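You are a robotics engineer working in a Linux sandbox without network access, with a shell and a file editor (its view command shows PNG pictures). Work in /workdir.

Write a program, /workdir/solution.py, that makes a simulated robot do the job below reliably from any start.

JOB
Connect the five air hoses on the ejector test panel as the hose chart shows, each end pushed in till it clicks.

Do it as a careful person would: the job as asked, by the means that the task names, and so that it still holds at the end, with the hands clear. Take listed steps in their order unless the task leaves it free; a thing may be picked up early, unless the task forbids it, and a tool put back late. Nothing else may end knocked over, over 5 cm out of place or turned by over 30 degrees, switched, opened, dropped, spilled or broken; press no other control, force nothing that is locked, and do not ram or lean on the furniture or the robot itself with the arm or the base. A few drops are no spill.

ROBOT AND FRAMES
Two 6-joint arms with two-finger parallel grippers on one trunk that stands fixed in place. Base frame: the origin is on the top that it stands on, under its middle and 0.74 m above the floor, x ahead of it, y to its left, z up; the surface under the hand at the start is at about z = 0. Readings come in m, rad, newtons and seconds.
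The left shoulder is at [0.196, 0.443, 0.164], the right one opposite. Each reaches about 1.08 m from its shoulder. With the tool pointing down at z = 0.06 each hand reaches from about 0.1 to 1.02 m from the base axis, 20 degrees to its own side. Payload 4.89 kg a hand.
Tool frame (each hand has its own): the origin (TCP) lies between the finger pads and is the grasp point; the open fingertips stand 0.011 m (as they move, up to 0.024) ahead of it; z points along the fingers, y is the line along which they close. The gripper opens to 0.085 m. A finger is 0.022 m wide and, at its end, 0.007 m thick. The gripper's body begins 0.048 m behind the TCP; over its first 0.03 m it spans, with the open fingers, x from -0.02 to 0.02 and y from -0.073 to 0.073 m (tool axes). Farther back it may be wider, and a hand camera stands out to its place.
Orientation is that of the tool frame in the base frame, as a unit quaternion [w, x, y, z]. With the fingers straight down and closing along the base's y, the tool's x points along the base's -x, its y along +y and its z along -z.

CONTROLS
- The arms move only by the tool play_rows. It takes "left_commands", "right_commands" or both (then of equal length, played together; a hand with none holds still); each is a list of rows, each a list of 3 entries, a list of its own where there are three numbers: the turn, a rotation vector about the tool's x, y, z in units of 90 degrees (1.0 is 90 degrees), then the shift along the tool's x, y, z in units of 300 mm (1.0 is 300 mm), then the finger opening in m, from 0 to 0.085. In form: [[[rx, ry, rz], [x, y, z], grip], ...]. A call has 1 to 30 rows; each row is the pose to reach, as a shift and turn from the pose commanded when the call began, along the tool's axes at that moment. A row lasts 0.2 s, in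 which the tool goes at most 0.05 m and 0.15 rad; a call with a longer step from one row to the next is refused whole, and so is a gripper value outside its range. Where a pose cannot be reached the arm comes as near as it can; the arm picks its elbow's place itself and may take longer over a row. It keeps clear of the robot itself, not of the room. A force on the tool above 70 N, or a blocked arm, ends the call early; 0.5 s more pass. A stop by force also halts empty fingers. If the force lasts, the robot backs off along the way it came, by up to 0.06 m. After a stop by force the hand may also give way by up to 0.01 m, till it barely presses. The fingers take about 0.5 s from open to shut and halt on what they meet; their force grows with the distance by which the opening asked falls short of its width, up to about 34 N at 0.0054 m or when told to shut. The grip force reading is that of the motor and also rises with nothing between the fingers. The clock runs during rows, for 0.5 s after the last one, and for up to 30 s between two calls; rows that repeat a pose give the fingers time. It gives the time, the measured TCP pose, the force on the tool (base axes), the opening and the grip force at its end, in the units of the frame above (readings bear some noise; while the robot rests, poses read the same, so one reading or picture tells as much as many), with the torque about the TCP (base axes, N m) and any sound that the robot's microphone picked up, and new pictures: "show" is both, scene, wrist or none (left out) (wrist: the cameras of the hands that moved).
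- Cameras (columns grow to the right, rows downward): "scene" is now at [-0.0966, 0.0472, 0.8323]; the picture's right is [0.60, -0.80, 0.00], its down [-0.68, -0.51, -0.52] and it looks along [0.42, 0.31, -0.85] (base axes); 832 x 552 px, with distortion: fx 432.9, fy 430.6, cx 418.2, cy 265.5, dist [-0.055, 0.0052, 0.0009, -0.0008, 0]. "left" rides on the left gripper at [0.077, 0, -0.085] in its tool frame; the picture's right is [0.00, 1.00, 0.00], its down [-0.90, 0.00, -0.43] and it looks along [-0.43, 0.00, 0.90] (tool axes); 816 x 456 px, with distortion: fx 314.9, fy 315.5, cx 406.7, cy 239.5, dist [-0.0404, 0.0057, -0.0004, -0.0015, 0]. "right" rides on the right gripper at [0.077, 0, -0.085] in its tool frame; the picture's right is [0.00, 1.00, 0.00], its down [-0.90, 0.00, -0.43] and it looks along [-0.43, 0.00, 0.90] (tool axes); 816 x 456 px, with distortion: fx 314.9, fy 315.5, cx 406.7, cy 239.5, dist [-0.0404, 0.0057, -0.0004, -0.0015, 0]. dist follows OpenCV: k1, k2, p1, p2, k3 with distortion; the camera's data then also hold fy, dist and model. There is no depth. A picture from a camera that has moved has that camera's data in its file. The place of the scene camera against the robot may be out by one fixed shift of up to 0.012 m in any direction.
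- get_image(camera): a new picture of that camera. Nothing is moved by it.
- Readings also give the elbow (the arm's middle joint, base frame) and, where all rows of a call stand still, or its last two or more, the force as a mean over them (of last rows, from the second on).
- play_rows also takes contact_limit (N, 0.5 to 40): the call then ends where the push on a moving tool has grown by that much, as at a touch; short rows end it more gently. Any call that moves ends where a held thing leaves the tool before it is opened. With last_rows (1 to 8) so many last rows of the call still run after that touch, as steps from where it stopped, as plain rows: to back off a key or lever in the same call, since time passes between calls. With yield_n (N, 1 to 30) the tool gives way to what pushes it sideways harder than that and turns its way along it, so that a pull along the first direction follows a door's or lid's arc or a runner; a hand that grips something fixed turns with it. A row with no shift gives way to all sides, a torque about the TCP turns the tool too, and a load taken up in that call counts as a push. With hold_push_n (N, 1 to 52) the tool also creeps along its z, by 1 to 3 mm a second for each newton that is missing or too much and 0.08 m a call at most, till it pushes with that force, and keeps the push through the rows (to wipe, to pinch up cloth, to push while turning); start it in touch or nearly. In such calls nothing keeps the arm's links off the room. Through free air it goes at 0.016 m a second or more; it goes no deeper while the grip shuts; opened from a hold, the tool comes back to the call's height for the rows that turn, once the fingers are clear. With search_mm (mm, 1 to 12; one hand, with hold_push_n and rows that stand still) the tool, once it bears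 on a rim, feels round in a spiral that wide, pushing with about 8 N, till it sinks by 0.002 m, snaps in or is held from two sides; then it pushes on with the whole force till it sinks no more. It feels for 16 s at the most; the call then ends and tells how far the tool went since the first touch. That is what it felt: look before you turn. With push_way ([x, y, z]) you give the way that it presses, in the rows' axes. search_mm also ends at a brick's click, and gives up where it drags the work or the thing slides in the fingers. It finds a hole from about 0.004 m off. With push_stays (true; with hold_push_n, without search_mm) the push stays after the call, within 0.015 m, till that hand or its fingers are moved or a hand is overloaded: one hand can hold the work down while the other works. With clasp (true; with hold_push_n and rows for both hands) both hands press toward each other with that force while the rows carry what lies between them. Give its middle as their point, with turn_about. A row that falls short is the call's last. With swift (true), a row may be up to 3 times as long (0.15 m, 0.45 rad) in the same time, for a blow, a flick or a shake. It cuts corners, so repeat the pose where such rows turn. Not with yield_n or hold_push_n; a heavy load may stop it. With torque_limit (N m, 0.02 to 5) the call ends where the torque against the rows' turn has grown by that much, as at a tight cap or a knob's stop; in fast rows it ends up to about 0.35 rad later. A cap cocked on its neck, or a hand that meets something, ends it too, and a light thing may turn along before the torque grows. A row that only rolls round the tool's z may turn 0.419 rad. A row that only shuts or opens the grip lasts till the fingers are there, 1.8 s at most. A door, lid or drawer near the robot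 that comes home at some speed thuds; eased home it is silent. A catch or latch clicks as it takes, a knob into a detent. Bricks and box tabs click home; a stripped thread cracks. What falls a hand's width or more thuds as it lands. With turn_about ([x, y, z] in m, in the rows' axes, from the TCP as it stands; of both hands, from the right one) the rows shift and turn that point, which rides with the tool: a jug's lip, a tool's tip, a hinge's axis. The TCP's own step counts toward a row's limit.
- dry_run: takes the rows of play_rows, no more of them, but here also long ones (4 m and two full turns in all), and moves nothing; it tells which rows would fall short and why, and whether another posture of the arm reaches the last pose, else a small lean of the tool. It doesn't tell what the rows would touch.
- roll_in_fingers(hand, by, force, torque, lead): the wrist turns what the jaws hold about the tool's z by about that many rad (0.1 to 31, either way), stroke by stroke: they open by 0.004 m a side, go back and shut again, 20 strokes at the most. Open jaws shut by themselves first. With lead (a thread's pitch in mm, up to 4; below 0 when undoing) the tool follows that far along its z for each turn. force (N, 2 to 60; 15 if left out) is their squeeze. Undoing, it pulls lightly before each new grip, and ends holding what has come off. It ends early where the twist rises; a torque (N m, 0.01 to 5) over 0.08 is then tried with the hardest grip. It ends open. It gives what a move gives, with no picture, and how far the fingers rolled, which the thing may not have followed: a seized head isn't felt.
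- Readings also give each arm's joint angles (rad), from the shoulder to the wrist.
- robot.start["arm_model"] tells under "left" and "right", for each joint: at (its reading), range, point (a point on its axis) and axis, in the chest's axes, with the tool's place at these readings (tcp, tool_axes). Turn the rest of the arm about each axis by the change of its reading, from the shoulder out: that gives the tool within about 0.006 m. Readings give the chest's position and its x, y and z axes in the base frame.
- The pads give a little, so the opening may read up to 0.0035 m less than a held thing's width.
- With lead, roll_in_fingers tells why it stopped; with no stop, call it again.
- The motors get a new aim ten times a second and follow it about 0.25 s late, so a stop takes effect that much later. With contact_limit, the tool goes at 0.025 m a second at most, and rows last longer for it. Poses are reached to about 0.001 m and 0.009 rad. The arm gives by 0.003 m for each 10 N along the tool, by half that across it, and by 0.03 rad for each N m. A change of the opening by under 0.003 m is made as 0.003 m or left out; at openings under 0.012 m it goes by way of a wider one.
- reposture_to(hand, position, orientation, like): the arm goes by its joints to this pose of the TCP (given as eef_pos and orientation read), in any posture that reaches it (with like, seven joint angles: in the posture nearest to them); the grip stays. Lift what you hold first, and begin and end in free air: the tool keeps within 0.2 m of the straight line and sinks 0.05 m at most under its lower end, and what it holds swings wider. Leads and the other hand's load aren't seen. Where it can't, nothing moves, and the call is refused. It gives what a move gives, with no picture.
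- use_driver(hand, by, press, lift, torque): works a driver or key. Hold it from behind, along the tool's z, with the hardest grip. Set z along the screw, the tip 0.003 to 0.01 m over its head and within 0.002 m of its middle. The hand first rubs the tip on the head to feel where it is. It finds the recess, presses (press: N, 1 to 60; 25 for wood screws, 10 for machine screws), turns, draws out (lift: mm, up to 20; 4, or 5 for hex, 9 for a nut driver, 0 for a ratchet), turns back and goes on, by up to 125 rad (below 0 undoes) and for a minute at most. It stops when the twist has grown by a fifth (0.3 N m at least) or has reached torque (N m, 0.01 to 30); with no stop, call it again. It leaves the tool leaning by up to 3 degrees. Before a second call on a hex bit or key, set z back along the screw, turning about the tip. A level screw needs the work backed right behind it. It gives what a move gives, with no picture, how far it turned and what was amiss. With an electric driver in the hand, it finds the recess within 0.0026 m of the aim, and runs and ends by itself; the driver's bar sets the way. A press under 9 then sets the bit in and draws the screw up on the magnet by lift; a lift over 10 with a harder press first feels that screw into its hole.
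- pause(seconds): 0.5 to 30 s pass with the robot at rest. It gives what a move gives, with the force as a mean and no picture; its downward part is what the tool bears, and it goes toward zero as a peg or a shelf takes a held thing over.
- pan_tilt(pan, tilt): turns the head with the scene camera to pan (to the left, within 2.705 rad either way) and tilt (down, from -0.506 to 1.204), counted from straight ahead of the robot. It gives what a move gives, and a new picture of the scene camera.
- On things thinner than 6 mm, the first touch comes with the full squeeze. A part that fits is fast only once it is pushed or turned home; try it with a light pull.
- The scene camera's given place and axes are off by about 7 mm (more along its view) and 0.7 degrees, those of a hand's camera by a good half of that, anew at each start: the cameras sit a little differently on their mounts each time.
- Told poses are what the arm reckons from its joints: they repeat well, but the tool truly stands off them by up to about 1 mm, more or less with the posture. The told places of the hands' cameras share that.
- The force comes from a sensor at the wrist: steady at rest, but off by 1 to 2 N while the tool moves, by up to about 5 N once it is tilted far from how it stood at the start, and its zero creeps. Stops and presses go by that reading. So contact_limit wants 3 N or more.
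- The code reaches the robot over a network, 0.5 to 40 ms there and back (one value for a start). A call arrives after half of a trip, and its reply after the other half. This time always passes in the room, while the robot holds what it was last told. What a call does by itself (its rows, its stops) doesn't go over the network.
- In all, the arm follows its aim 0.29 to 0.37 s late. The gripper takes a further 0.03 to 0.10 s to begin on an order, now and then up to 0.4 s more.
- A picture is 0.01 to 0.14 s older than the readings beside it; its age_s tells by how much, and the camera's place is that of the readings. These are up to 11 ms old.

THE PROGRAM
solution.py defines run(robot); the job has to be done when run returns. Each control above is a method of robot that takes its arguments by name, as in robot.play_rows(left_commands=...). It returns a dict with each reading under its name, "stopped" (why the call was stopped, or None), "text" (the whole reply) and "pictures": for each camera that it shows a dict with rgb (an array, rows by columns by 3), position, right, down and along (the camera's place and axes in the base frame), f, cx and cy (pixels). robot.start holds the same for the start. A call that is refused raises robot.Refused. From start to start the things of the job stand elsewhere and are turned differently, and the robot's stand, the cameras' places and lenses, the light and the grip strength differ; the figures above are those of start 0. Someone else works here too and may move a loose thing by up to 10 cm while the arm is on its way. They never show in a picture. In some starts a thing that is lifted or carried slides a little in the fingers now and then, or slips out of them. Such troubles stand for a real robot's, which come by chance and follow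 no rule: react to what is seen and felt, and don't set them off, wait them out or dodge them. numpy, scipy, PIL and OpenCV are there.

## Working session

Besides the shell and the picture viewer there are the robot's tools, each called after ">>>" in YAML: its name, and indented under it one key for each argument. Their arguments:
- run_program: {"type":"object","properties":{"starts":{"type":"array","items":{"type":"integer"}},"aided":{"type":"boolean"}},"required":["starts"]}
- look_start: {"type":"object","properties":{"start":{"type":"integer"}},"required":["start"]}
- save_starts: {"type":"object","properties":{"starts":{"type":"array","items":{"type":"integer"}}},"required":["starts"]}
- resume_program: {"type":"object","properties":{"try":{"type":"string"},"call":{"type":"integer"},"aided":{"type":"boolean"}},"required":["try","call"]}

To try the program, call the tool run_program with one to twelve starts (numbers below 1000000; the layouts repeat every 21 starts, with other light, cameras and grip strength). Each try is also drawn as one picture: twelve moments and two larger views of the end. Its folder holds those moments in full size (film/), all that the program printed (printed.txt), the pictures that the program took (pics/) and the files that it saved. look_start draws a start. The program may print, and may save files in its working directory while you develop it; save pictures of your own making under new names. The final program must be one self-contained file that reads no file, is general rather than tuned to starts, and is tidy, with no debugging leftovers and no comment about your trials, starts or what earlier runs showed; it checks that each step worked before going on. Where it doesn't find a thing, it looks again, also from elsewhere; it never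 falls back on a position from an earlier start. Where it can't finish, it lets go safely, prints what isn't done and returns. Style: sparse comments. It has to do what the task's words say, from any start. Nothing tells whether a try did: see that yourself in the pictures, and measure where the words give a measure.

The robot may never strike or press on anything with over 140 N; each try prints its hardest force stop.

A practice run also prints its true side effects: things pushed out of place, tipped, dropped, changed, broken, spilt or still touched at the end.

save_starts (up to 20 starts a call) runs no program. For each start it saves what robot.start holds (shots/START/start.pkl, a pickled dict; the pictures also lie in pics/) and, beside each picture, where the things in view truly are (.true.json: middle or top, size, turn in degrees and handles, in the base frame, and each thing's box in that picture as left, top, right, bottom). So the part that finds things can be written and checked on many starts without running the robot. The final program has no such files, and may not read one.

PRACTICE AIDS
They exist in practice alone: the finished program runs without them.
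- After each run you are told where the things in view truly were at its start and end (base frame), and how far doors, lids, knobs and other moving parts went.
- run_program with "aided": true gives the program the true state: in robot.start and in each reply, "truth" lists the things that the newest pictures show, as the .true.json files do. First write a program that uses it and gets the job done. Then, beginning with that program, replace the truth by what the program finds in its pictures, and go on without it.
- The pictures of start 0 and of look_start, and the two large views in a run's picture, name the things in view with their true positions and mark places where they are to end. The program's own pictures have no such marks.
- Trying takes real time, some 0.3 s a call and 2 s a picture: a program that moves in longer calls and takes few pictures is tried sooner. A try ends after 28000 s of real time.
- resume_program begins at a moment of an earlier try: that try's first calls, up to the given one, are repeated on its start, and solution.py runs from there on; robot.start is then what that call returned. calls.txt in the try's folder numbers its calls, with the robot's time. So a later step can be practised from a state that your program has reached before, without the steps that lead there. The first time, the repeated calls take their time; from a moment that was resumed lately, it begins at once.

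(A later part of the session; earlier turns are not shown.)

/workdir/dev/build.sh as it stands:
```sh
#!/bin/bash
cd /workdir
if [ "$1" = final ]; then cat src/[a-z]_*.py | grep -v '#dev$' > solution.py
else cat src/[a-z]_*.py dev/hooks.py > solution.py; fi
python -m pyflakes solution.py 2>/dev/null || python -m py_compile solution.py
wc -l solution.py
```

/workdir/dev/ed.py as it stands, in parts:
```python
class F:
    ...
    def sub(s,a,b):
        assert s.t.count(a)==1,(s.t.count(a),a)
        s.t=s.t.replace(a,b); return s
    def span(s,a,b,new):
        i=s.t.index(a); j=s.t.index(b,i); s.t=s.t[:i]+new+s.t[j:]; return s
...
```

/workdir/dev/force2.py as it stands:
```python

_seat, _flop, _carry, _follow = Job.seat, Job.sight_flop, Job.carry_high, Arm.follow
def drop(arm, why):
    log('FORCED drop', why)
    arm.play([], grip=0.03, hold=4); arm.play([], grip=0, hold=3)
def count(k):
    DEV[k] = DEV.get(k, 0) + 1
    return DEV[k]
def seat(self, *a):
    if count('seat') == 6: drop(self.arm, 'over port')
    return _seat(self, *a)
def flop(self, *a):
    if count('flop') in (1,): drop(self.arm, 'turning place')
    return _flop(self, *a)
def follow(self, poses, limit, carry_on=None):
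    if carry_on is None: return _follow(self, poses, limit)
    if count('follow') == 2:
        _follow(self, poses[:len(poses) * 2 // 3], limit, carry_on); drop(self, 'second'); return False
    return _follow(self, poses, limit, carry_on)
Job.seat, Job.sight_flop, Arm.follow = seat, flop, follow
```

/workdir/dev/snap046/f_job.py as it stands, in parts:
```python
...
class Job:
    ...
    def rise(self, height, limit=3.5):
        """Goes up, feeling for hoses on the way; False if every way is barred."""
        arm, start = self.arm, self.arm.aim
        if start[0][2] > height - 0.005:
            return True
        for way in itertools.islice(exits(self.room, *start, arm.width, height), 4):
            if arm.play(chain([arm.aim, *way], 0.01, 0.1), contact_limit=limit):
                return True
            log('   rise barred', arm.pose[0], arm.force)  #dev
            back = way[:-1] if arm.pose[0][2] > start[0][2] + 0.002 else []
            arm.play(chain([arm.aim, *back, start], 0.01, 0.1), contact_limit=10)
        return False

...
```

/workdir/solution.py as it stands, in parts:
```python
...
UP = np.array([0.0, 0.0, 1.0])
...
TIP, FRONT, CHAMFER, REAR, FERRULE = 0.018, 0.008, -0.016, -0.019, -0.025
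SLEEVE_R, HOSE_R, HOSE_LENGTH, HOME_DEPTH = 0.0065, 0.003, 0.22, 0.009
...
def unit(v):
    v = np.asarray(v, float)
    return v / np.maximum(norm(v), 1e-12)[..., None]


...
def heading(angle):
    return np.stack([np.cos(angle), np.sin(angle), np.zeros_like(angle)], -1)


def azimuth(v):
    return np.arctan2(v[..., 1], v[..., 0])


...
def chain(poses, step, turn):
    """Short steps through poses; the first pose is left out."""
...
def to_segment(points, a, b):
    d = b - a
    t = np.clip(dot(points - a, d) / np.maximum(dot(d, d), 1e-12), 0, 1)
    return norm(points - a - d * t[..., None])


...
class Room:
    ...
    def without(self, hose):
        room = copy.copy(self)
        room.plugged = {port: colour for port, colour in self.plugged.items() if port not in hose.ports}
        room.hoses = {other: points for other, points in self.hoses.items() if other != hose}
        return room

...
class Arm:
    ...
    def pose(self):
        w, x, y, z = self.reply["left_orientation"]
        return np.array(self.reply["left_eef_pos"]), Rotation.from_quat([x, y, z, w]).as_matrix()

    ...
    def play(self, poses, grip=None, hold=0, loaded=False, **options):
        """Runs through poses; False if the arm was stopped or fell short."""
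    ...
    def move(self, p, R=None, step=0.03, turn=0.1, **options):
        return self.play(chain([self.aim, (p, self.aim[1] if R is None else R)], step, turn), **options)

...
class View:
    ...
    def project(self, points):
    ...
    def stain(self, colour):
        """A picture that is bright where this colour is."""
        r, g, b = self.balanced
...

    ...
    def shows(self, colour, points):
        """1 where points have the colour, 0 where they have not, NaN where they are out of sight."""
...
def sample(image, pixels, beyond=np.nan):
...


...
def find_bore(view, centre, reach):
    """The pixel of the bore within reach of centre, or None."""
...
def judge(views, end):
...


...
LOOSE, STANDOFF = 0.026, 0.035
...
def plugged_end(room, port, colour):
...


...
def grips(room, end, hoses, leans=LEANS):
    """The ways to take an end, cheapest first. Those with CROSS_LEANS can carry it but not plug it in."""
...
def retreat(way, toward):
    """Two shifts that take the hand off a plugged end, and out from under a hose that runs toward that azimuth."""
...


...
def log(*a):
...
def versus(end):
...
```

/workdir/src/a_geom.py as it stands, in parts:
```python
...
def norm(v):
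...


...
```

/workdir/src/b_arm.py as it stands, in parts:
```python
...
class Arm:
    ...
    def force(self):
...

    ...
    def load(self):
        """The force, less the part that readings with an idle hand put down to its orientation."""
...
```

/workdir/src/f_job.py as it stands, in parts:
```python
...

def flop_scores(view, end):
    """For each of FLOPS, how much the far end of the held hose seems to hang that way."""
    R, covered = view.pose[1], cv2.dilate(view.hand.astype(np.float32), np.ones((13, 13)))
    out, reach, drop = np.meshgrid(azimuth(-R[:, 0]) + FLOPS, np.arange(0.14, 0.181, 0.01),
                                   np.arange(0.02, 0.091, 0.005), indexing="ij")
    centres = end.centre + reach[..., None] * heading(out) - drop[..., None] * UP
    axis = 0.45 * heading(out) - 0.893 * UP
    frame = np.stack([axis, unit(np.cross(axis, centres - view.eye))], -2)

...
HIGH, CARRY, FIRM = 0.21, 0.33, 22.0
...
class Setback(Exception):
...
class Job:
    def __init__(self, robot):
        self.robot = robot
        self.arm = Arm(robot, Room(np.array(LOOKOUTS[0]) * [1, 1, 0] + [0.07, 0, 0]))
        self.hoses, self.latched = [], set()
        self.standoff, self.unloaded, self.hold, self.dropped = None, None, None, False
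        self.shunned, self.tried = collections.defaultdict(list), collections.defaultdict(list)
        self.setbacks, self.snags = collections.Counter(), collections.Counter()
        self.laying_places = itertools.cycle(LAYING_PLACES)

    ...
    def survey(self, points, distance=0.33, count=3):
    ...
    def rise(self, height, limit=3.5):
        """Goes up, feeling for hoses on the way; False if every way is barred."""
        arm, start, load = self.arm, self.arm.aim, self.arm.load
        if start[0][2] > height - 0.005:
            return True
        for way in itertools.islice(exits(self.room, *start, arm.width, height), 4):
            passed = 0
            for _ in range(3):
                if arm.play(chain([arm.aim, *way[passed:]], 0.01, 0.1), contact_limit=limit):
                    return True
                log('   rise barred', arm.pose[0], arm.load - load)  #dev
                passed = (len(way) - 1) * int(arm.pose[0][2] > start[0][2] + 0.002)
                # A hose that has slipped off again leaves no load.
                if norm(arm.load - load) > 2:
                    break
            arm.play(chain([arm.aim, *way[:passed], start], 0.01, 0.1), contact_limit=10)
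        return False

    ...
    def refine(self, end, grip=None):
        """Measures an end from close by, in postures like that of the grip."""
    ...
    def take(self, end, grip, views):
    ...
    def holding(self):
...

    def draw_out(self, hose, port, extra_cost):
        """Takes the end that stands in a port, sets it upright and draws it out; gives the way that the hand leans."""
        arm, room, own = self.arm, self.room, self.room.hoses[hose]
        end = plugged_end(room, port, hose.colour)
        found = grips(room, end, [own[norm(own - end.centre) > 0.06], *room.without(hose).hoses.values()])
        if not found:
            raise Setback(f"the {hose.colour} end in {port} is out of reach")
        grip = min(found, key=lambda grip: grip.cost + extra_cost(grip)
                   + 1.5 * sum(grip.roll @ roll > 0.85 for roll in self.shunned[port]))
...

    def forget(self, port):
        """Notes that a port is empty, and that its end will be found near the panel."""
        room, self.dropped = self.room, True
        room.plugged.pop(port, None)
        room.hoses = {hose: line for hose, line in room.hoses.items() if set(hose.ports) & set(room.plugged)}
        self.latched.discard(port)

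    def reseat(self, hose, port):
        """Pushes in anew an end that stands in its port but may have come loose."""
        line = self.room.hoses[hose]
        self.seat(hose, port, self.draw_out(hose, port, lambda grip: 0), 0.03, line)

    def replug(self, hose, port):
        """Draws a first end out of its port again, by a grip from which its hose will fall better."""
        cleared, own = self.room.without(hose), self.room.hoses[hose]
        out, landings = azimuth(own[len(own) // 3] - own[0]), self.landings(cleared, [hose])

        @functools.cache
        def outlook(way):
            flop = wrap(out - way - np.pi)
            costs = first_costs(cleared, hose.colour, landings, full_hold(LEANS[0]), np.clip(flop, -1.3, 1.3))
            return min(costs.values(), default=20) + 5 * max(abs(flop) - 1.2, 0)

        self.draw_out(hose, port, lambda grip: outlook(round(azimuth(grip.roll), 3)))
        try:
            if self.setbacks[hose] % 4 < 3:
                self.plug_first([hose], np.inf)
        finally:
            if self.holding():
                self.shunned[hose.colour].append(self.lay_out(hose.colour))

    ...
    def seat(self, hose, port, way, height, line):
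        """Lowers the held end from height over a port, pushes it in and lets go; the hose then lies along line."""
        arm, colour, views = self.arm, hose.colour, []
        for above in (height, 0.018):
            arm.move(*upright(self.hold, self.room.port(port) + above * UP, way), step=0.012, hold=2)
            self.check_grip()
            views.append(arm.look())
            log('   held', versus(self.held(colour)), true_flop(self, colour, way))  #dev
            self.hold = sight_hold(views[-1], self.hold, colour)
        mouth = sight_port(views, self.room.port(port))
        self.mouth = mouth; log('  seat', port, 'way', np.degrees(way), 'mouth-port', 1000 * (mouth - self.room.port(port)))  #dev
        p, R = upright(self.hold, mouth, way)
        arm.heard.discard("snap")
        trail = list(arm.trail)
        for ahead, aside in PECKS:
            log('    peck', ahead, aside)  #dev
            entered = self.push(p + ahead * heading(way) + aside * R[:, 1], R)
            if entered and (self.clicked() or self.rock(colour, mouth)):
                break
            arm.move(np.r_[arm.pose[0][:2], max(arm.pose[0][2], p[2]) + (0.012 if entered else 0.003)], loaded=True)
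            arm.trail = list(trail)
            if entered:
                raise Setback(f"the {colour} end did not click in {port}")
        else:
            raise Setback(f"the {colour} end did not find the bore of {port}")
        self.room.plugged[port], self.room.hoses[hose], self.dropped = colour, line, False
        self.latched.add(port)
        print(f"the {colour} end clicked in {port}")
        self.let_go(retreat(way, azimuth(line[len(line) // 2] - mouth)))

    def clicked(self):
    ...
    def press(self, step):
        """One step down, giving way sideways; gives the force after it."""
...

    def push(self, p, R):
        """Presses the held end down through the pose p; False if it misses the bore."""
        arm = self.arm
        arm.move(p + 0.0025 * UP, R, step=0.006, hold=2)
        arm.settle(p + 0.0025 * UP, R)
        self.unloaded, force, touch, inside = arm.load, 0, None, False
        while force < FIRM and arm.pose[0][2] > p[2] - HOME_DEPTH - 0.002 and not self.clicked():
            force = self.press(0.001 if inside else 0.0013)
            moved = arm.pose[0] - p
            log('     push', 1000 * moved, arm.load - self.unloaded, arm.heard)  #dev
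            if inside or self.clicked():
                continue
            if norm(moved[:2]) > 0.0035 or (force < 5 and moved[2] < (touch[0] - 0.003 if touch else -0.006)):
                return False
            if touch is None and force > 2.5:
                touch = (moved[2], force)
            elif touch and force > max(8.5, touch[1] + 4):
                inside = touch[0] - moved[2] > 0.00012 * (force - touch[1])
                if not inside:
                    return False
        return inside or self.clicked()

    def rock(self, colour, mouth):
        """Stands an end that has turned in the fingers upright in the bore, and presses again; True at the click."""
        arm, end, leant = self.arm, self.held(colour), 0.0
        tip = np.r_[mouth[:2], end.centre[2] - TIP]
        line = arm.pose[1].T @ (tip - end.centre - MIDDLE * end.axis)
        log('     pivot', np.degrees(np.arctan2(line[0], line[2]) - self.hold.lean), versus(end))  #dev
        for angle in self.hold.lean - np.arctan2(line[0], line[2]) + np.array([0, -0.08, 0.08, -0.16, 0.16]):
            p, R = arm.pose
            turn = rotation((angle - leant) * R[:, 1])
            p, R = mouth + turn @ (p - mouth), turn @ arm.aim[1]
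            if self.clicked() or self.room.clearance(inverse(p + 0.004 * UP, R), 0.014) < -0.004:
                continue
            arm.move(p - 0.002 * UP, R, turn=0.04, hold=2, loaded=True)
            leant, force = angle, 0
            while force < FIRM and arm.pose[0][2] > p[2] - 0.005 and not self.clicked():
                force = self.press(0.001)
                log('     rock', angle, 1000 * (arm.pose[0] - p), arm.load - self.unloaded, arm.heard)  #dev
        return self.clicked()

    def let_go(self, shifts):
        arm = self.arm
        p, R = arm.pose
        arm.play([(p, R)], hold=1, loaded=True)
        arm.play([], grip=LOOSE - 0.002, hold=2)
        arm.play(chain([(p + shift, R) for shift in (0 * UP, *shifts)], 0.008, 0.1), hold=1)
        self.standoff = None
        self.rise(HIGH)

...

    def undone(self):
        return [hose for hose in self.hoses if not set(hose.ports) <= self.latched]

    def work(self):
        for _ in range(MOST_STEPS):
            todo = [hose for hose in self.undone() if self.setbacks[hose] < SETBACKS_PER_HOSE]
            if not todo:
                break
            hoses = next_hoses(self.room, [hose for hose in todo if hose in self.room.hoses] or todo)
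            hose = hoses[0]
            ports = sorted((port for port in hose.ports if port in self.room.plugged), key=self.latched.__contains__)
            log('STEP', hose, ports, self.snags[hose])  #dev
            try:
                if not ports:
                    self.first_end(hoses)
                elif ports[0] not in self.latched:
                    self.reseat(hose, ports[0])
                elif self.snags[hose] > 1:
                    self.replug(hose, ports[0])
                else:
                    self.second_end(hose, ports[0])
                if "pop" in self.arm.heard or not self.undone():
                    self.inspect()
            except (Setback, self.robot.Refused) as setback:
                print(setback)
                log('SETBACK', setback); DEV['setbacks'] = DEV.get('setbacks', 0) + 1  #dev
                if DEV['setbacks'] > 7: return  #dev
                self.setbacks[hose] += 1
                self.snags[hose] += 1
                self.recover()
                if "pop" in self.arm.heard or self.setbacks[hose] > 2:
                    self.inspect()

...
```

```bash
cd /workdir; cat src/e_plan.py; cat dev/resume.py dev/lg.sh dev/ed.py
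```

```text
# ---------------------------------------------------------------- planning

# How an end lies in the hand: its centre in the tool's frame, and its lean from the tool's z.
Hold = collections.namedtuple("Hold", "centre lean")
Grip = collections.namedtuple("Grip", "cost p R back opening hold roll depth skew")
LEANS, CROSS_LEANS, DEPTHS = (0.61, 0.785, 0.96), (1.27, 1.57, 1.85), (0.0095, 0.0076, 0.0057)
LOOSE, STANDOFF = 0.026, 0.035
AZIMUTHS = np.arange(36) * np.pi / 18 - np.pi
JOINT_WEIGHTS = np.array([1.5, 1.5, 1.0, 1.0, 1.0, 0.6])


def tool_axes(axis, side, lean):
    """The hand leans from a sleeve's axis toward side."""
    c, s = np.cos(lean)[..., None], np.sin(lean)[..., None]
    return axes(axis * s + side * c, axis * c - side * s)


def held_axis(hold):
    return np.array([np.sin(hold.lean), 0, np.cos(hold.lean)])


def upright(hold, tip, way):
    """The tool pose that stands a held end on tip, with the hand leaning toward azimuth way."""
    side = heading(np.asarray(way, float))
    R = tool_axes(np.broadcast_to(-UP, side.shape), side, np.float64(hold.lean))
    return tip + TIP * UP - R @ hold.centre, R


def plugged_end(room, port, colour):
    return End(colour, room.port(port) + (TIP - HOME_DEPTH) * UP, -UP)


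def seated_arch(room, hose):
    return arch(*(plugged_end(room, port, hose.colour) for port in hose.ports), 60)


def fellow(hose, port):
    return hose.ports[hose.ports[0] == port]


def next_hoses(room, hoses):
    """The like hoses nearest the robot; but those on the right go last if one of them would pen the shoulder in."""
    middles = {hose: np.mean([PORTS[port] for port in hose.ports], 0) for hose in hoses}
    penned = any(room.with_hose(seated_arch(room, hose)).swing_limit > -1.5 for hose in hoses)
    ranks = {hose: (penned and y < 0, round(x, 2), hose.colour) for hose, (x, y, _) in middles.items()}
    return [hose for hose in hoses if ranks[hose] == min(ranks.values())]


def grip_pose(end, side, lean, depth, skew):
    """The tool pose whose lower pad corners reach depth past the sleeve's axis."""
    lean, skew = np.asarray(lean), np.asarray(skew)
    depth = depth + 2 * FINGER_HALF * np.minimum(np.cos(lean), 0)
    side = across(side, end.axis)
    axis = end.axis * np.cos(skew)[..., None] + np.cross(side, end.axis) * np.sin(skew)[..., None]
    R = tool_axes(axis, side, lean)
    corner = FRONT - 0.0005 - 2 * FINGER_HALF * np.sin(lean) - MIDDLE
    p = end.centre + MIDDLE * end.axis + axis * corner[..., None] - side * depth[..., None]
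    p = p - R @ [-FINGER_HALF, 0, FINGERTIP]
    return p, R, ((end.centre + MIDDLE * (end.axis - axis) - p)[..., None, :] @ R)[..., 0, :]


def full_hold(lean):
    return Hold(grip_pose(End("", 0 * UP, -UP), [1.0, 0, 0], lean, DEPTHS[0], 0.0)[2], lean)


def tightness(spare):
    return np.where(spare < 0, np.inf, np.maximum(1 - spare / 0.012, 0) ** 2)


def grips(room, end, hoses, leans=LEANS):
    """The ways to take an end, cheapest first. Those with CROSS_LEANS can carry it but not plug it in."""
    top = across(UP + [1e-3, 0, 0], end.axis)
    flat = abs(end.axis[2]) < 0.3
    found = []
    for skew in (0.0, 0.2, -0.2, 0.4, -0.4, 0.6, -0.6) if flat else (0.0,):
        roll, lean, depth, steep = (v.ravel() for v in np.meshgrid(
            [0.0] if skew else np.arange(24) * np.pi / 12, leans, DEPTHS, [0.0, 0.7]))
        side = top * np.cos(roll)[:, None] + np.cross(end.axis, top) * np.sin(roll)[:, None]
        p, R, centre = grip_pose(end, side, lean, depth, np.full(len(roll), skew))
        back = side * np.cos(steep)[:, None] - end.axis * np.sin(steep)[:, None]
        opening = LOOSE + 0.028 * abs(np.tan(skew))
        pads = p[:, 2] + (R[:, 2] @ hand_balls(opening)[:12, :3].T).min(1) - room.origin[2]
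        cost = (4 * abs(skew) + 150 * (DEPTHS[0] - depth) + 0.3 * steep
                + np.where(lean > LEANS[-1], 2.8 + np.abs(np.cos(lean)), 0.8 * (lean - LEANS[0]))
                + 900 * (1 - back[:, 2]) * np.maximum(0.009 - pads, 0))
        for away in (0, 0.45 * STANDOFF, STANDOFF):
            ok = np.isfinite(cost)
            q = inverse(p[ok] + away * back[ok], R[ok])
            cost[ok] += 0.5 * tightness(room.clearance(q, opening)) + 120 * room.brushing(q, opening, hoses)
        found += [Grip(cost[k], p[k], R[k], back[k], opening, Hold(centre[k], lean[k]), side[k], depth[k], skew)
                  for k in np.flatnonzero(np.isfinite(cost))]
    return sorted(found, key=lambda grip: grip.cost)


def posture_cost(room, q, opening, hoses):
    return 0.5 * tightness(room.clearance(q, opening)) + 2500 * room.brushing(q, opening, hoses) ** 2


def retreat(way, toward):
    """Two shifts that take the hand off a plugged end, and out from under a hose that runs toward that azimuth."""
    beside = wrap(way - toward)
    swerve = np.sign(beside) * np.maximum(1.65 - np.abs(beside), 0)
    first = 0.014 * heading(way + np.clip(swerve, -0.25, 0.25))
    return first, first + 0.018 * heading(way + swerve) + 0.012 * np.maximum(1 - 3 * np.abs(swerve), 0)[..., None] * UP


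def exits(room, p, R, opening, height):
    """Yields ways up to height, best first: a step aside, out from under any hose, and a straight rise."""
    least = np.clip(room.clearance(inverse(p, R), opening), -0.02, 0) - 0.001
    slants = np.vstack([0 * UP, circle(0.25, 8), circle(0.6, 8)])

    def lines(start, shifts, n):
        points = start + shifts[:, None] * np.linspace(0, 1, n)[:, None]
        q = inverse(points, np.broadcast_to(R, points.shape[:2] + (3, 3)))
        free = np.logical_and.accumulate(room.clearance(q, opening) >= least, 1).sum(1)
        return points, free, room.brushing(q, opening)

    def rated(step, pressed):
        points, free, brush = lines(p + step, (UP + slants) * (height - p[2]), 20)
        costs = 1 - free / 20 + 120 * brush.mean(1) + 0.15 * norm(slants)
        k = costs.argmin()
        return costs[k] + 4 * norm(step) + 30 * pressed, step, points[k, free[k] - 1] if free[k] else points[0, 5]

    ways = [rated(0 * UP, 0)]
    if ways[0][0] < 0.1:
        yield [(ways.pop()[2], R)]
    steps = np.vstack([circle(0.02, 12), circle(0.04, 12)])
    ways += [rated(step, brush.max() - brush[0])
             for step, _, free, brush in zip(steps, *lines(p, steps, 7)) if free == 7]
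    while ways:
        _, step, top = min(ways, key=lambda way: way[0])
        log('   exit', _, step, top - p - step)  #dev
        yield [(p + step, R), (top, R)]
        ways = [way for way in ways if norm(way[1] - step) > 0.015]


def seat_costs(room, port, hold, hoses, toward):
    """The cost of pushing a held end into a port, for each of AZIMUTHS."""
    p, R = upright(hold, room.port(port) - HOME_DEPTH * UP, AZIMUTHS)
    return sum(weight * posture_cost(room, inverse(p + shift, R), LOOSE - 0.002, hoses) for shift, weight in (
        (0 * UP, 1.0), (0.03 * UP, 0.3), (0.06 * UP, 0.2), (retreat(AZIMUTHS, toward)[1], 0.5)))


def fence(room, root, tips, hoses):
    """How nearly a hose that arches from root to each of tips meets other hoses."""
    spokes = root + (tips - root)[..., None, :] * np.linspace(0.15, 1, 12)[:, None]
    flat = [points[points[:, 2] > 0.05] * [1, 1, 0] for points in hoses]
    return np.maximum(1 - room.to_hoses(spokes * [1, 1, 0], flat).min(-1) / 0.025, 0)


def strain(p, R, hold, pivot):
    """How tightly the hand draws a hose that sits in the port at pivot, and winds it round a finger."""
    axis = held_axis(hold)
    run = ((pivot + 0.059 * UP - p)[..., None, :] @ R)[..., 0, :] - hold.centre - (FERRULE - 0.03) * axis
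    wound = np.arctan2(np.abs(run[..., 1]), run @ np.cross(axis, [0, 1, 0])) - np.pi / 2
    wound = np.maximum(wound, 0) * np.where(run @ axis < 0, norm(np.cross(unit(run), axis)), 1)
    return 3 * wound ** 2 + 20 * (wound > 1.15) + 200 * np.maximum(norm(run) + 0.012 * wound - 0.16, 0)


class Carry:
    """A map of the ways in which the free end of a hose that sits in first can be brought over its port."""

    def __init__(self, room, hose, first, lean):
        self.room, self.pivot = room, room.port(first)
        self.hoses = [points for other, points in room.hoses.items() if other != hose]
        port, penned = fellow(hose, first), room.with_hose(seated_arch(room, hose))
        hold, offset = full_hold(lean), (room.port(port) - self.pivot)[:2]
        out, radius, way = np.meshgrid(azimuth(offset) + AZIMUTHS, norm(offset) + [-0.03, 0, 0.025, 0.05], AZIMUTHS,
                                       indexing="ij")
        tips = self.pivot * [1, 1, 0] + radius[..., None] * heading(out) + 0.085 * UP
        poses = upright(hold, tips, way)
        q, cost = inverse(*poses), strain(*poses, hold, self.pivot)
        ok = np.isfinite(q[..., 0]) & (cost < 20)
        cost += 8 * fence(room, self.pivot, tips[:, :, :1], self.hoses)
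        cost += 800 * np.maximum(0.012 - room.to_panel(tips), 0)
        cost[ok] += posture_cost(penned, q[ok], 0.014, self.hoses)
        cost[~ok] = np.inf
        # The swing round the pivot is unrolled to three quarters of a turn each way.
        steps = np.arange(-27, 28)
        nodes = np.arange(len(steps) * cost[0].size).reshape(len(steps), *cost[0].shape)
        cost, self.q = cost[(steps + 18) % 36].ravel(), q[(steps + 18) % 36].reshape(-1, 6)
        self.out = np.repeat(azimuth(offset) + steps * np.pi / 18, nodes[0].size)
        edges = []
        for step in list(itertools.product((1, 0, -1), repeat=3))[:13]:
            a, b = (v[max(step[0], 0):, max(step[1], 0):4 + min(step[1], 0)].ravel()
                    for v in (nodes, np.roll(nodes, step, (0, 1, 2))))
            weight = norm(np.array(step)) * (0.03 + 0.08 * (cost[a] + cost[b]))
            edges.append(np.c_[a, b, weight][(weight < np.inf) & (np.abs(self.q[a] - self.q[b]).max(1) < 0.6)])
        a, b, weight = np.vstack(edges).T
        graph = coo_matrix((weight, (a.astype(int), b.astype(int))), (len(cost), len(cost)))
        seat = seat_costs(penned, port, hold, self.hoses, azimuth(-offset)) + cost[nodes[27, 1]] * 0.5
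        self.goals = nodes[27, 1][seat < np.inf]
        self.costs, self.toward = dijkstra(graph, False, self.goals, True)
        self.costs += seat[seat < np.inf, None]

    def entries(self, end, grip):
        """A few good (cost, joint angles after the lift, goal, node) for a grip."""
        q, out = inverse(grip.p + 0.02 * UP, grip.R), azimuth(end.centre - self.pivot)
        nodes = np.flatnonzero((np.abs(wrap(self.out - out)) < 0.4) & np.isfinite(self.costs).any(0))
        if np.isnan(q).any() or not len(nodes):
            return []
        # A hose stays free of twist if its end turns twice as far as it swings.
        turn = (self.q[self.goals] - q) @ [-1, 0, 0, 0, 0, 1]
        swing = self.out[self.goals, None] - self.out[nodes] + wrap(self.out[nodes] - out)
        strains = strain(*forward(np.linspace(q, self.q[nodes], 8)), grip.hold, self.pivot)
        costs = (self.costs[:, nodes] + 0.12 * (turn[:, None] - 2 * swing) ** 2
                 + 0.25 * (np.abs(self.q[nodes] - q) ** 1.5) @ JOINT_WEIGHTS
                 + strains.max(0) - np.minimum(strains[0], 2))
        return [(costs[:, k].min(), q, costs[:, k].argmin(), nodes[k]) for k in np.argsort(costs.min(0))[:18:6]]

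    def lift_cost(self, q, node, hold):
        path = np.linspace(q, self.q[node], 12)
        p, R = forward(path)
        tips = p + R @ (hold.centre + TIP * held_axis(hold))
        return (posture_cost(self.room, path[1:], 0.014, self.hoses).max()
                + 300 * np.maximum(0.003 - np.minimum(self.room.to_panel(tips), tips[:, 2]), 0).max())

    def path(self, q, goal, node):
        nodes = [node]
        while nodes[-1] != self.goals[goal]:
            nodes.append(self.toward[goal, nodes[-1]])
        return list(zip(*forward(np.vstack([np.linspace(q, self.q[node], 12)[:-1], self.q[nodes]]))))


def plan_second(room, end, carries, hoses, shunned=(), tries=40):
    """The cheapest (cost, grip, path) that brings a free end over its port, or None."""
    options, seen = [], set()
    for grip in grips(room, end, hoses):
        kind = (*np.round(grip.roll, 2), grip.hold.lean, grip.skew)
        if grip.hold.lean in carries and kind not in seen and len(seen) < tries:
            seen.add(kind)
            extra = grip.cost + 1.5 * sum(grip.roll @ roll > 0.85 for roll in shunned)
            options += [(cost + extra, grip, *rest) for cost, *rest in carries[grip.hold.lean].entries(end, grip)]
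    best = (np.inf,)
    for cost, grip, q, goal, node in sorted(options, key=lambda option: option[0])[:tries]:
        if cost < best[0]:
            cost += carries[grip.hold.lean].lift_cost(q, node, grip.hold)
        if cost < best[0]:
            best = (cost, grip, carries[grip.hold.lean].path(q, goal, node))
    return best if best[0] < np.inf else None


def hanging_end(root, out):
    """Where the free end comes to rest when the other one stands upright as root."""
    way = heading(np.float64(out))
    return End(root.colour, root.centre * [1, 1, 0] + 0.174 * way + 0.018 * UP, 0.5 * way - 0.866 * UP)


def hanging_hose(root, out):
    free = hanging_end(root, out)
    return np.vstack([arch(root, free, 60), free.centre + np.outer([REAR, MIDDLE, FRONT], free.axis)])


def landing_costs(room, hose, first):
    """For each of AZIMUTHS, the cost of going on from a hose that hangs that way out of first."""
    root, carries = plugged_end(room, first, hose.colour), {LEANS[0]: Carry(room, hose, first, LEANS[0])}
    others, costs = carries[LEANS[0]].hoses, []
    sweep = links(np.linspace([-1.7, 0, 2, 2, 1.6, 0], [0.4, 0, 2, 2, 1.6, 0], 8))
    for out in AZIMUTHS:
        free, points = hanging_end(root, out), hanging_hose(root, out)
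        cost = (2 * np.clip(1 - room.to_panel(points[-12:] + 0.01 * UP).min() / 0.02, 0, 1.5)
                + 2 * np.clip(1 - room.to_walls(points).min() / 0.04, 0, 2)
                + 2 * np.clip(0.3 - to_upper_arm(points[20:], sweep).min() / 0.04, 0, 2)
                + 6 * fence(room, root.centre, free.centre, others))
        plan = plan_second(room, free, carries, others + [points[:45]], tries=5) if cost < 7 else None
        costs.append(cost + 0.7 * min(plan[0] if plan else 10, 10))
    return ndimage.gaussian_filter1d(np.array(costs), 1.2, mode="wrap")


def first_costs(room, colour, landings, hold, flop):
    """The cost of each (port, index in AZIMUTHS) for a first end whose hose flops by flop from straight ahead."""
    costs, outs, hoses = {}, AZIMUTHS + np.pi + flop, list(room.hoses.values())
    for port, landing in landings.items():
        root = plugged_end(room, port, colour)
        cost = seat_costs(room, port, hold, hoses, outs) + np.interp(outs, AZIMUTHS, landing, period=2 * np.pi)
        hose = root.centre + turned_about(hanging_hose(root, 0)[20::6] - root.centre, outs)
        for height in (0, 0.1, 0.2):
            q = inverse(*upright(hold, room.port(port) + height * UP, AZIMUTHS))
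            cost += posture_cost(room, q, 0.014, hoses) + 1.5 * np.clip(
                1 - to_upper_arm(hose + height * UP, links(np.nan_to_num(q))).min(1) / 0.04, 0, 2)
        costs.update({(port, k): cost[k] for k in np.flatnonzero(np.isfinite(cost))})
    return costs


def viewpoints(room, points, distance, count, near, floor, steepness=0.6, axis=None):
    """Tool poses near the joint angles given that see points from different sides."""
    target, outward = points.mean(0), directions(260)
    outward = outward[outward[:, 2] > steepness]
    eyes = target + distance * outward
    lines = points[:, None] + unit(eyes[:, None] - points)[:, :, None] * np.linspace(0.008, 0.16, 16)[:, None]
    open_ = (np.minimum(room.to_panel(lines, plugs=False), room.to_walls(lines) + 0.025) > 0.002).all(-1)
    which, spin = np.divmod(np.arange(12 * len(eyes)), 12)
    p, R = camera_pose(eyes[which], target, heading(spin * np.pi / 6), above=0.22)
    seen = (points - eyes[which, None]) @ R @ rotation([0, -CAMERA_LEAN, 0])
    column, row = np.abs(seen[..., 1]) / seen[..., 2], -seen[..., 0] / seen[..., 2]
    framed = (seen[..., 2] > 0.05) & (column < 1.1) & (np.abs(row + 0.03) < 0.62) & (row < np.maximum(
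        0.02, 0.7 * (column - 0.3)))
    q = inverse(p, R)
    cost = 5 * (1 - (framed & open_[which]).mean(1)) + 0.3 * np.abs(q - near) @ JOINT_WEIGHTS
    if axis is not None:
        cost += 2 * (outward[which] @ axis) ** 4 + 20 * np.maximum(
            0.008 - room.to_hoses(lines[:, :, 3:]).min((1, 2)), 0)[which]
    ok = np.flatnonzero(np.isfinite(cost) & (p[:, 2] > floor))
    ok = ok[room.clearance(q[ok], LOOSE) > 0.005]
    for opening in (0.0, LOOSE, LOOSE + 0.025):
        ok = ok[room.brushing(q[ok], opening, shoulder=False) == 0]
    cost[ok] += 300 * room.shouldering(np.linspace(near[0], q[ok, 0], 8)).max(0)
    poses = []
    while len(ok) and len(poses) < count:
        k = ok[cost[ok].argmin()]
        poses.append((p[k], R[k]))
        apart = outward[which] @ outward[which[k]]
        cost += 0.25 * np.abs(q - q[k]) @ JOINT_WEIGHTS
        if axis is not None:
            around = across(outward[which], axis)
            cost += 10 * np.maximum(np.abs(around @ around[k]) - 0.8, 0)
        ok = ok[apart[ok] < np.cos(0.55)]
    return poses
# usage: resume.py RUN VIEW snippet.py   -> solution.py with the job's state restored
import sys,glob,pickle,base64,subprocess
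run,n,snip=sys.argv[1:4]
d=pickle.load(open(glob.glob(f'/workdir/runs/{run}*/v_{int(n):03d}.pkl')[0],'rb'))
st={k:d.get(k) for k in ('mount','origin','yaw','plugged','hoses','hold','limit','latched')}
subprocess.run(['/workdir/dev/build.sh'])
open('/workdir/solution.py','a').write(f'''
import base64
STATE = pickle.loads(base64.b64decode("{base64.b64encode(pickle.dumps(st)).decode()}"))
def run(robot):
    job = Job(robot); arm = job.arm
    arm.room = room = Room(STATE['origin'], STATE['yaw']); arm.mount = STATE['mount']
    job.hoses = [Hose('yellow', ('1B', 'LEFT BACK')), Hose('yellow', ('2B', 'RIGHT BACK')), Hose('blue', ('1A', 'LEFT OUT')), Hose('blue', ('2A', 'RIGHT OUT')), Hose('black', ('P', 'AIR'))]
    room.plugged = STATE['plugged']; job.latched = STATE['latched'] or set(room.plugged)
    room.hoses = {{next(h for h in job.hoses if k == tuple(h) or k in h.ports): v for k, v in STATE['hoses'].items()}}
    if STATE['limit'] is not None: room.swing_limit = STATE['limit']
    if STATE['hold']: job.hold = Hold(*STATE['hold'])
    arm.grip = 0 if arm.width < 0.015 else LOOSE
'''+''.join('    '+l for l in open(snip)))
#!/bin/bash
# lg.sh RUN from to  (call numbers)
awk -v a=${2:-0} -v b=${3:-99999} '{n=substr($1,2)+0; if(n>=a&&n<=b) print}' /workdir/runs/$1/log.txt | grep -vE "${4:-push|   held|sight|found|rise|peck 0.0000 0.0000|refine|fitted}" | sed -e 's/(stopped in row.*)//' -e 's/the force on the tool changed by as much as was asked; the commanded pose now lies on the row.s line, as far along as the tool got/FORCE/' | cut -c1-${5:-210}
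class F:
    def __init__(s,n): s.p='/workdir/src/'+n; s.t=open(s.p).read()
    def sub(s,a,b):
        assert s.t.count(a)==1,(s.t.count(a),a)
        s.t=s.t.replace(a,b); return s
    def span(s,a,b,new):
        i=s.t.index(a); j=s.t.index(b,i); s.t=s.t[:i]+new+s.t[j:]; return s
    def __enter__(s): return s
    def __exit__(s,e,*a):
        if e is None: open(s.p,'w').write(s.t)
```

```bash
cd /workdir/dev; cat > /tmp/a.py <<'E'
import pickle, numpy as np
rows=pickle.load(open('insp_rows.pkl','rb'))
print(len(rows))
for r in rows:
    good=sorted(f[0] for f in r['front'] if f and f[4]<0.85 and f[2]>0.9 and f[3]<0.2)
    emp=sum(b and l<0.15 for b,l in zip(r['bores'],r['like']))
    sec=good[-2] if len(good)>1 else None
    if emp or not (abs(r['tdz'])<1.6) or (sec or 0)>1.5:
        print(r['run'],r['n'],r['port'],r['colour'],round(r['tdz'],1),'emp',emp,np.round(good,2))
print(np.bincount([len([f for f in r['front'] if f and f[4]<0.85 and f[2]>0.9 and f[3]<0.2]) for r in rows]))
E
python /tmp/a.py | head -70
```

```text
387
043_start130 100 2B yellow 2.0 emp 0 [0.5 1.5]
043_start130 100 RIGHT BACK yellow nan emp 3 []
043_start130 122 2B yellow 2.0 emp 0 [0.75 1.25 9.  ]
043_start130 122 2A blue nan emp 3 []
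043_start130 161 2B yellow 2.0 emp 0 [0.75 1.  ]
043_start130 161 1A blue 2.0 emp 0 [2.   2.   2.25]
043_start130 168 2B yellow 2.0 emp 0 [0.5  0.75 1.25]
043_start130 168 1A blue 2.0 emp 0 [1.75 2.   2.25]
043_start130 175 1A blue nan emp 4 []
043_start130 175 LEFT OUT blue nan emp 3 []
043_start134 142 LEFT OUT blue 1.0 emp 0 [1.75 2.  ]
043_start141 164 RIGHT BACK yellow 1.0 emp 0 [1.75 1.75]
043_start146 60 LEFT BACK yellow nan emp 4 []
043_start146 60 1A blue 1.0 emp 0 [1.75 2.  ]
043_start146 176 1A blue 1.0 emp 0 [1.   1.5  2.25]
043_start146 176 P black 0.0 emp 1 [-0.75]
043_start146 176 RIGHT BACK yellow 1.0 emp 0 [1.5 1.5]
045_start162 177 LEFT OUT blue 1.0 emp 0 [0.5  1.75 9.25]
045_start168 142 2A blue 0.0 emp 0 [1.75 1.75]
045_start168 142 RIGHT OUT blue 1.0 emp 0 [0.   1.75 2.  ]
060_start2115 152 LEFT BACK yellow 1.0 emp 0 [1.5  1.5  1.75]
060_start2115 152 P black 2.0 emp 0 []
060_start2115 152 RIGHT BACK yellow 1.0 emp 0 [1.75 1.75]
061_start2101 168 RIGHT BACK yellow 4.0 emp 0 [2.25 2.5  3.  ]
061_start2102 98 RIGHT BACK yellow 3.0 emp 0 [4.25 4.5 ]
061_start2102 98 2A blue nan emp 4 []
061_start2102 187 RIGHT BACK yellow 4.0 emp 0 [4.5 4.5]
061_start2113 171 1B yellow 2.0 emp 0 []
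061_start2113 193 1B yellow 2.0 emp 0 []
061_start2113 197 1B yellow 2.0 emp 0 [5.]
061_start2117 108 2B yellow 2.0 emp 0 [2.25 2.75 3.  ]
061_start2117 108 RIGHT OUT blue nan emp 4 []
061_start2117 190 2B yellow 2.0 emp 0 [2.25 2.75]
[ 46 113 173  55]
```

```bash
cd /workdir; ls runs | tail -30; grep -h "rise barred" runs/060*/log.txt runs/061*/log.txt | cut -c1-150
```

```text
048_start1003
049_start1003
050_start1003
051_start1003
052_start1003
053_start1003
054_start1003
055_start1003
056_start1003
057_start1003
058_start1003
059_start1003
059_start1009
060_start2104
060_start2105
060_start2106
060_start2107
060_start2108
060_start2109
060_start2110
060_start2111
060_start2112
060_start2114
060_start2115
060_start2120
061_start2101
061_start2102
061_start2113
061_start2117
062_start2101
[385 741s p96]    rise barred [0.3474 0.3493 0.107 ] [-0.7 -1.8  0.3]
[499 991s p125]    rise barred [0.3952 0.4902 0.2067] [-0.1  0.7  0.9]
[612 1153s p145]    rise barred [0.372  0.4926 0.1664] [-1.2 -1.2 -1.5]
[614 1160s p145]    rise barred [0.3043 0.4483 0.1021] [4.  0.5 1.3]
[616 1163s p145]    rise barred [0.3048 0.4429 0.1216] [ 3.6  0.8 -0.5]
[618 1166s p145]    rise barred [0.2998 0.4374 0.1015] [3.5 0.  1.7]
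[620 1172s p145]    rise barred [0.367  0.4853 0.1528] [-0.6 -2.2 -1.8]
[622 1179s p145]    rise barred [0.3016 0.4494 0.1014] [ 3.  -1.   0.4]
[624 1182s p145]    rise barred [0.3075 0.4438 0.1139] [ 2.2  0.7 -0.1]
[626 1184s p145]    rise barred [0.3001 0.4374 0.102 ] [3.5 1.6 1.8]
[255 518s p67]    rise barred [0.3886 0.2592 0.193 ] [-1.1775 -0.3372 -0.9526]
[256 520s p67]    rise barred [0.3885 0.2581 0.2055] [-0.3775  0.2628 -1.2526]
[257 521s p67]    rise barred [0.3888 0.2588 0.2064] [-1.6093  0.4694 -2.0427]
[259 529s p67]    rise barred [0.3791 0.276  0.1708] [ 0.322   0.2536 -0.348 ]
[260 531s p67]    rise barred [0.3785 0.2753 0.1912] [-0.6735  0.0569 -0.7514]
[261 532s p67]    rise barred [0.3797 0.2756 0.2006] [-0.4692 -0.5328 -0.5577]
[263 540s p67]    rise barred [0.4084 0.2586 0.1564] [-1.7883  0.359  -1.1458]
[265 546s p67]    rise barred [0.3986 0.2756 0.1642] [-0.4644  0.2505 -0.3523]
[266 548s p67]    rise barred [0.3991 0.2756 0.1756] [-1.0644 -0.5495 -0.6523]
[267 549s p67]    rise barred [0.3984 0.2755 0.1794] [-1.4768  0.2615 -1.8523]
[270 558s p67]    rise barred [0.3901 0.2583 0.1743] [-0.6567 -0.4907  0.1983]
[271 559s p67]    rise barred [0.3888 0.2585 0.1841] [-1.0567 -0.6907 -0.2017]
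[272 560s p67]    rise barred [0.3884 0.2588 0.1891] [-1.6567 -0.3907 -1.1017]
[274 568s p67]    rise barred [0.3798 0.2759 0.1633] [ 0.2782 -0.4172 -0.4032]
[275 569s p67]    rise barred [0.3787 0.2753 0.1821] [-0.4218 -0.3172 -1.0032]
[276 570s p67]    rise barred [0.3789 0.2759 0.1858] [-0.1489 -0.9921 -1.1043]
[278 578s p67]    rise barred [0.4089 0.2582 0.1602] [-0.7553 -0.0027 -0.8972]
[279 579s p67]    rise barred [0.4085 0.2586 0.1749] [-1.3592 -0.0969 -1.1983]
[280 580s p67]    rise barred [0.4089 0.2585 0.1785] [-2.067  -0.8955 -1.8958]
[282 588s p67]    rise barred [0.3988 0.2756 0.1757] [-1.3304 -0.1085 -0.904 ]
[283 589s p67]    rise barred [0.3989 0.2761 0.1822] [-2.4304 -0.8085 -2.604 ]
[570 1165s p143]    rise barred [0.3536 0.3508 0.1229] [-0.3006 -2.1976 -3.3013]
[742 1400s p189]    rise barred [0.4045 0.486  0.2707] [-0.5069 -1.6332 -4.4587]
[744 1416s p189]    rise barred [0.3977 0.503  0.2634] [ 0.0093 -2.1279 -3.0762]
[746 1431s p189]    rise barred [0.4266 0.4862 0.2699] [-1.0017 -2.1309 -3.9652]
[748 1447s p189]    rise barred [0.4163 0.5028 0.2656] [-0.6901 -2.5281 -3.1765]
[375 749s p92]    rise barred [0.3325 0.325  0.2077] [ 0.7327 -1.3722 -1.9002]
[377 757s p92]    rise barred [0.323  0.3429 0.1973] [ 0.3327 -0.6722 -0.7002]
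[378 758s p92]    rise barred [0.3233 0.3425 0.2017] [ 0.7337 -1.3666 -1.8012]
[380 766s p92]    rise barred [0.3522 0.3259 0.2084] [ 0.5486 -0.6811 -2.0972]
[382 774s p92]    rise barred [0.3427 0.343  0.199 ] [ 0.4488 -0.0668 -0.4998]
[383 775s p92]    rise barred [0.3431 0.3422 0.203 ] [ 0.2343 -0.8673 -1.2009]
[384 776s p92]    rise barred [0.343  0.3429 0.205 ] [ 0.2293 -1.7701 -2.4009]
[387 789s p92]    rise barred [0.3323 0.3256 0.2075] [ 0.0187 -1.6377 -1.4505]
[389 796s p92]    rise barred [0.3229 0.3425 0.1977] [ 0.0114 -2.0336 -1.4524]
```

```bash
cd /workdir/dev; cat > /tmp/a.py <<'E'
import numpy as np, glob
out=[]
for f in sorted(glob.glob('/workdir/runs/060*/force.txt')):
    idle=[]
    for l in open(f):
        w=l.split(); tag=w[-1].strip("[]'")
        v=np.array(w[:-1],float)
        mean=v[4]; R=v[8:17]; F=v[17:20]
        if tag=='tour' and mean: idle.append((R,F))
        elif tag in('rise','let_go') and idle and v[2]>0.02:
            T=np.array([np.r_[r,1] for r,_ in idle]); G=np.linalg.solve(T.T@T+0.05*np.eye(10),T.T@np.array([x for _,x in idle]))
            out.append((tag,mean,np.linalg.norm(F-np.r_[R,1]@G),f.split('/')[-2],v[0],v[7]))
for tag in('rise','let_go'):
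    for m in (0,1):
        a=np.array([o[2] for o in out if o[0]==tag and o[1]==m])
        if len(a): print(tag,m,len(a),np.percentile(a,[10,50,90,97,100]).round(2))
print([o for o in out if o[2]>2.5][:30])
E
python /tmp/a.py
```

```text
rise 0 149 [0.46 0.93 2.41 3.98 5.  ]
let_go 0 124 [0.36 0.79 1.51 2.65 4.86]
let_go 1 124 [0.4  0.68 1.24 1.82 4.21]
[('let_go', np.float64(0.0), np.float64(4.864669670381202), '060_start2104', np.float64(280.0), np.float64(0.0992)), ('let_go', np.float64(0.0), np.float64(4.268602021403916), '060_start2104', np.float64(505.0), np.float64(0.1023)), ('let_go', np.float64(1.0), np.float64(2.6857155554444576), '060_start2108', np.float64(61.0), np.float64(0.0867)), ('let_go', np.float64(0.0), np.float64(2.8071816824302624), '060_start2108', np.float64(62.0), np.float64(0.0991)), ('rise', np.float64(0.0), np.float64(2.805287342198324), '060_start2108', np.float64(63.0), np.float64(0.2105)), ('let_go', np.float64(1.0), np.float64(4.207639122827543), '060_start2115', np.float64(610.0), np.float64(0.0901)), ('rise', np.float64(0.0), np.float64(5.003682142775899), '060_start2115', np.float64(613.0), np.float64(0.1012)), ('rise', np.float64(0.0), np.float64(4.393113004771503), '060_start2115', np.float64(614.0), np.float64(0.1021)), ('rise', np.float64(0.0), np.float64(3.7395937089365137), '060_start2115', np.float64(615.0), np.float64(0.0996)), ('rise', np.float64(0.0), np.float64(3.9462219487415027), '060_start2115', np.float64(616.0), np.float64(0.1216)), ('rise', np.float64(0.0), np.float64(3.8595414003126205), '060_start2115', np.float64(617.0), np.float64(0.101)), ('rise', np.float64(0.0), np.float64(3.998356181062146), '060_start2115', np.float64(618.0), np.float64(0.1015)), ('rise', np.float64(0.0), np.float64(2.9664212094711564), '060_start2115',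 np.float64(619.0), np.float64(0.101)), ('rise', np.float64(0.0), np.float64(2.681945764317156), '060_start2115', np.float64(620.0), np.float64(0.1528)), ('rise', np.float64(0.0), np.float64(4.2161102853677415), '060_start2115', np.float64(621.0), np.float64(0.1019)), ('rise', np.float64(0.0), np.float64(3.228583071339694), '060_start2115', np.float64(622.0), np.float64(0.1014)), ('rise', np.float64(0.0), np.float64(3.2147660318000257), '060_start2115', np.float64(623.0), np.float64(0.1011)), ('rise', np.float64(0.0), np.float64(2.5591097839437156), '060_start2115', np.float64(624.0), np.float64(0.1139)), ('rise', np.float64(0.0), np.float64(3.595838599416293), '060_start2115', np.float64(625.0), np.float64(0.1005)), ('rise', np.float64(0.0), np.float64(4.467862777776166), '060_start2115', np.float64(626.0), np.float64(0.102)), ('let_go', np.float64(0.0), np.float64(2.585617814559563), '060_start2120', np.float64(226.0), np.float64(0.0967)), ('let_go', np.float64(0.0), np.float64(4.575580393004082), '060_start2120', np.float64(504.0), np.float64(0.099))]
```

```bash
cd /workdir/dev; cp -r ../src snap062; cat > /tmp/e.py <<'E'
from ed import F
with F('f_job.py') as f:
    f.sub('''def flop_scores(view, end):''','''def sight_lift(view, end):
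    """How far the sleeve of a plugged end stands above its place; 0 where the view does not show it."""
    toward, lifts = unit(view.eye - end.centre), np.arange(-0.004, 0.0101, 0.00025)
    rim = end.centre - FRONT * UP + (SLEEVE_R - 0.0003) * heading(azimuth(toward) + np.linspace(-0.6, 0.6, 7))
    profile = sample(view.stain(end.colour), view.project(rim + lifts[:, None, None] * UP), 0.0).mean(1)
    lift = lifts[ndimage.gaussian_filter1d(profile, 2, order=1, mode="nearest").argmax()]
    shown = view.shows(end.colour, rim + (lift + np.array([-0.003, 0.004, 0.008, 0.012]))[:, None, None] * UP)
    return lift if toward[2] < 0.85 and shown[0].mean() < 0.2 and shown[1:].mean() > 0.9 else 0.0


def flop_scores(view, end):''')
    f.sub('''        self.setbacks, self.snags = collections.Counter(), collections.Counter()
''','''        self.setbacks, self.snags, self.presses = (collections.Counter() for _ in range(3))
''')
    f.sub("arm, start, load = self.arm, self.arm.aim, self.arm.load","arm, start = self.arm, self.arm.aim")
    f.sub("log('   rise barred', arm.pose[0], arm.load - load)","log('   rise barred', arm.pose[0], arm.load)")
    f.sub("if norm(arm.load - load) > 2:","if norm(arm.load) > 2:")
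    f.span('    def draw_out(self','    def forget(self','''    def take_plugged(self, hose, port, extra_cost):
        """Takes hold of the end that stands in a port."""
        room, own = self.room, self.room.hoses[hose]
        end = plugged_end(room, port, hose.colour)
        found = grips(room, end, [own[norm(own - end.centre) > 0.06], *room.without(hose).hoses.values()])
        if not found:
            raise Setback(f"the {hose.colour} end in {port} is out of reach")
        grip = min(found, key=lambda grip: grip.cost + extra_cost(grip)
                   + 1.5 * sum(grip.roll @ roll > 0.85 for roll in self.shunned[port]))
        self.shunned[port].append(grip.roll)
        self.rise(HIGH)
        try:
            end, views = self.refine(end, grip)
        except Setback:
            self.inspect()
            raise
        if end.axis[2] > -0.95 or to_segment(room.port(port), end.centre, end.centre + TIP * end.axis) > 0.004:
            self.forget(port)
            raise Setback(f"the {hose.colour} end has left {port}")
        self.take(end, grip, views)

''')
    f.span('    def reseat(self','    def replug(self','''    def press_home(self, hose, port):
        """Pushes once more on an end that stands proud of its port."""
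        self.presses[port] += 1
        self.take_plugged(hose, port, lambda grip: 0)
        self.arm.heard.discard("snap")
        self.press_down_to(self.arm.pose[0][2] - HOME_DEPTH)
        self.latched.add(port)
        self.let_go(hose, port)

''')
    f.sub('''        cleared, own = self.room.without(hose), self.room.hoses[hose]
''','''        arm, cleared, own = self.arm, self.room.without(hose), self.room.hoses[hose]
''')
    f.sub('''        self.draw_out(hose, port, lambda grip: outlook(round(azimuth(grip.roll), 3)))
''','''        self.take_plugged(hose, port, lambda grip: outlook(round(azimuth(grip.roll), 3)))
        self.latched.discard(port)
        arm.move(arm.aim[0] + (HOME_DEPTH + 0.012) * UP, step=0.002, hold=2, loaded=True)
        log('    draw', arm.load - self.unloaded, arm.width, arm.heard)  #dev
        arm.heard.discard("pop")
        if not self.holding() or norm(arm.load - self.unloaded) > 5:
            self.let_go(hose, port)
            raise Setback(f"the {hose.colour} end is stuck in {port}")
        self.forget(port)
''')
    f.sub('''        self.let_go(retreat(way, azimuth(line[len(line) // 2] - mouth)))
''','''        self.let_go(hose, port)
''')
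    f.sub('''    def push(self, p, R):''','''    def press_down_to(self, height):
        force = 0
        while force < FIRM and self.arm.pose[0][2] > height and not self.clicked():
            force = self.press(0.001)
            log('     press', 1000 * (self.arm.pose[0][2] - height), self.arm.load - self.unloaded, self.arm.heard)  #dev

    def push(self, p, R):''')
    f.span('''            leant, force = angle, 0
''','''        return self.clicked()

    def let_go''','''            leant = angle
            log('     rock', angle)  #dev
            self.press_down_to(p[2] - 0.005)
''')
    f.span('    def let_go(self','    def undone(self','''    def let_go(self, hose, port):
        arm, line = self.arm, self.room.hoses[hose]
        p, R = arm.pose
        shifts = retreat(azimuth(R[:, 0]), azimuth(line[len(line) // 2] - self.room.port(port)))
        arm.play([(p, R)], hold=1, loaded=True)
        arm.play([], grip=LOOSE - 0.002, hold=2)
        arm.play(chain([(p + shift, R) for shift in (0 * UP, *shifts)], 0.008, 0.1), hold=1)
        self.standoff = None
        self.rise(HIGH)

    def recover(self):
        """Goes back the way that an end was carried, which unwinds its hose from the hand, and lets go."""
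        arm, back = self.arm, self.arm.trail[::-1]
        arm.aim = arm.pose
        if arm.grip == 0:
            if arm.width < 0.003:
                arm.play([], grip=LOOSE, hold=3)
            if back and not arm.follow(back, 10):
                self.standoff = None
            arm.play([], grip=LOOSE + 0.006, hold=3)
        if self.standoff:
            arm.follow([self.standoff], 15)
        self.standoff = None
        self.rise(HIGH)
        arm.play([], grip=LOOSE)

    def inspect(self):
        """Looks for plugged ends that have come out or stand proud; after a pop there has to be one."""
        room, popped, latched = self.room, "pop" in self.arm.heard, set(self.latched)
        self.arm.heard.clear()
        plugs = {port: plugged_end(room, port, colour) for port, colour in room.plugged.items()}
        lifts = {port: [0.0, 0.0] for port in plugs}
        for distance in (0.26, 0.32, 0.22) if plugs else ():
            views = self.survey(np.array([end.centre + s * UP for end in plugs.values() for s in (-0.009, 0.02)]),
                                distance, 4)
            for port, end in plugs.items():
                lifts[port] = sorted(lifts[port] + [sight_lift(view, end) for view in views])[-2:]
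                bores = sum(find_bore(view, room.port(port), 0.001) is not None
                            for view, score in zip(views, judge(views, end)) if score < 0.15)
                log('  inspect', port, bores, 1000 * np.array(lifts[port]), versus(end))  #dev
                if bores >= 2:
                    self.forget(port)
                elif min(lifts[port]) > 0.0023 and self.presses[port] < 2:
                    self.latched.discard(port)
            if self.latched != latched or (len(views) >= 2 and not popped):
                return
        if popped:
            self.latched.discard(max(lifts, key=lifts.get, default=None))

''')
    f.sub("self.reseat(hose, ports[0])","self.press_home(hose, ports[0])")
E
PYTHONPATH=. python /tmp/e.py; cd ..; dev/build.sh; cat dev/force2.py >> solution.py
```

```text
1970 solution.py
```

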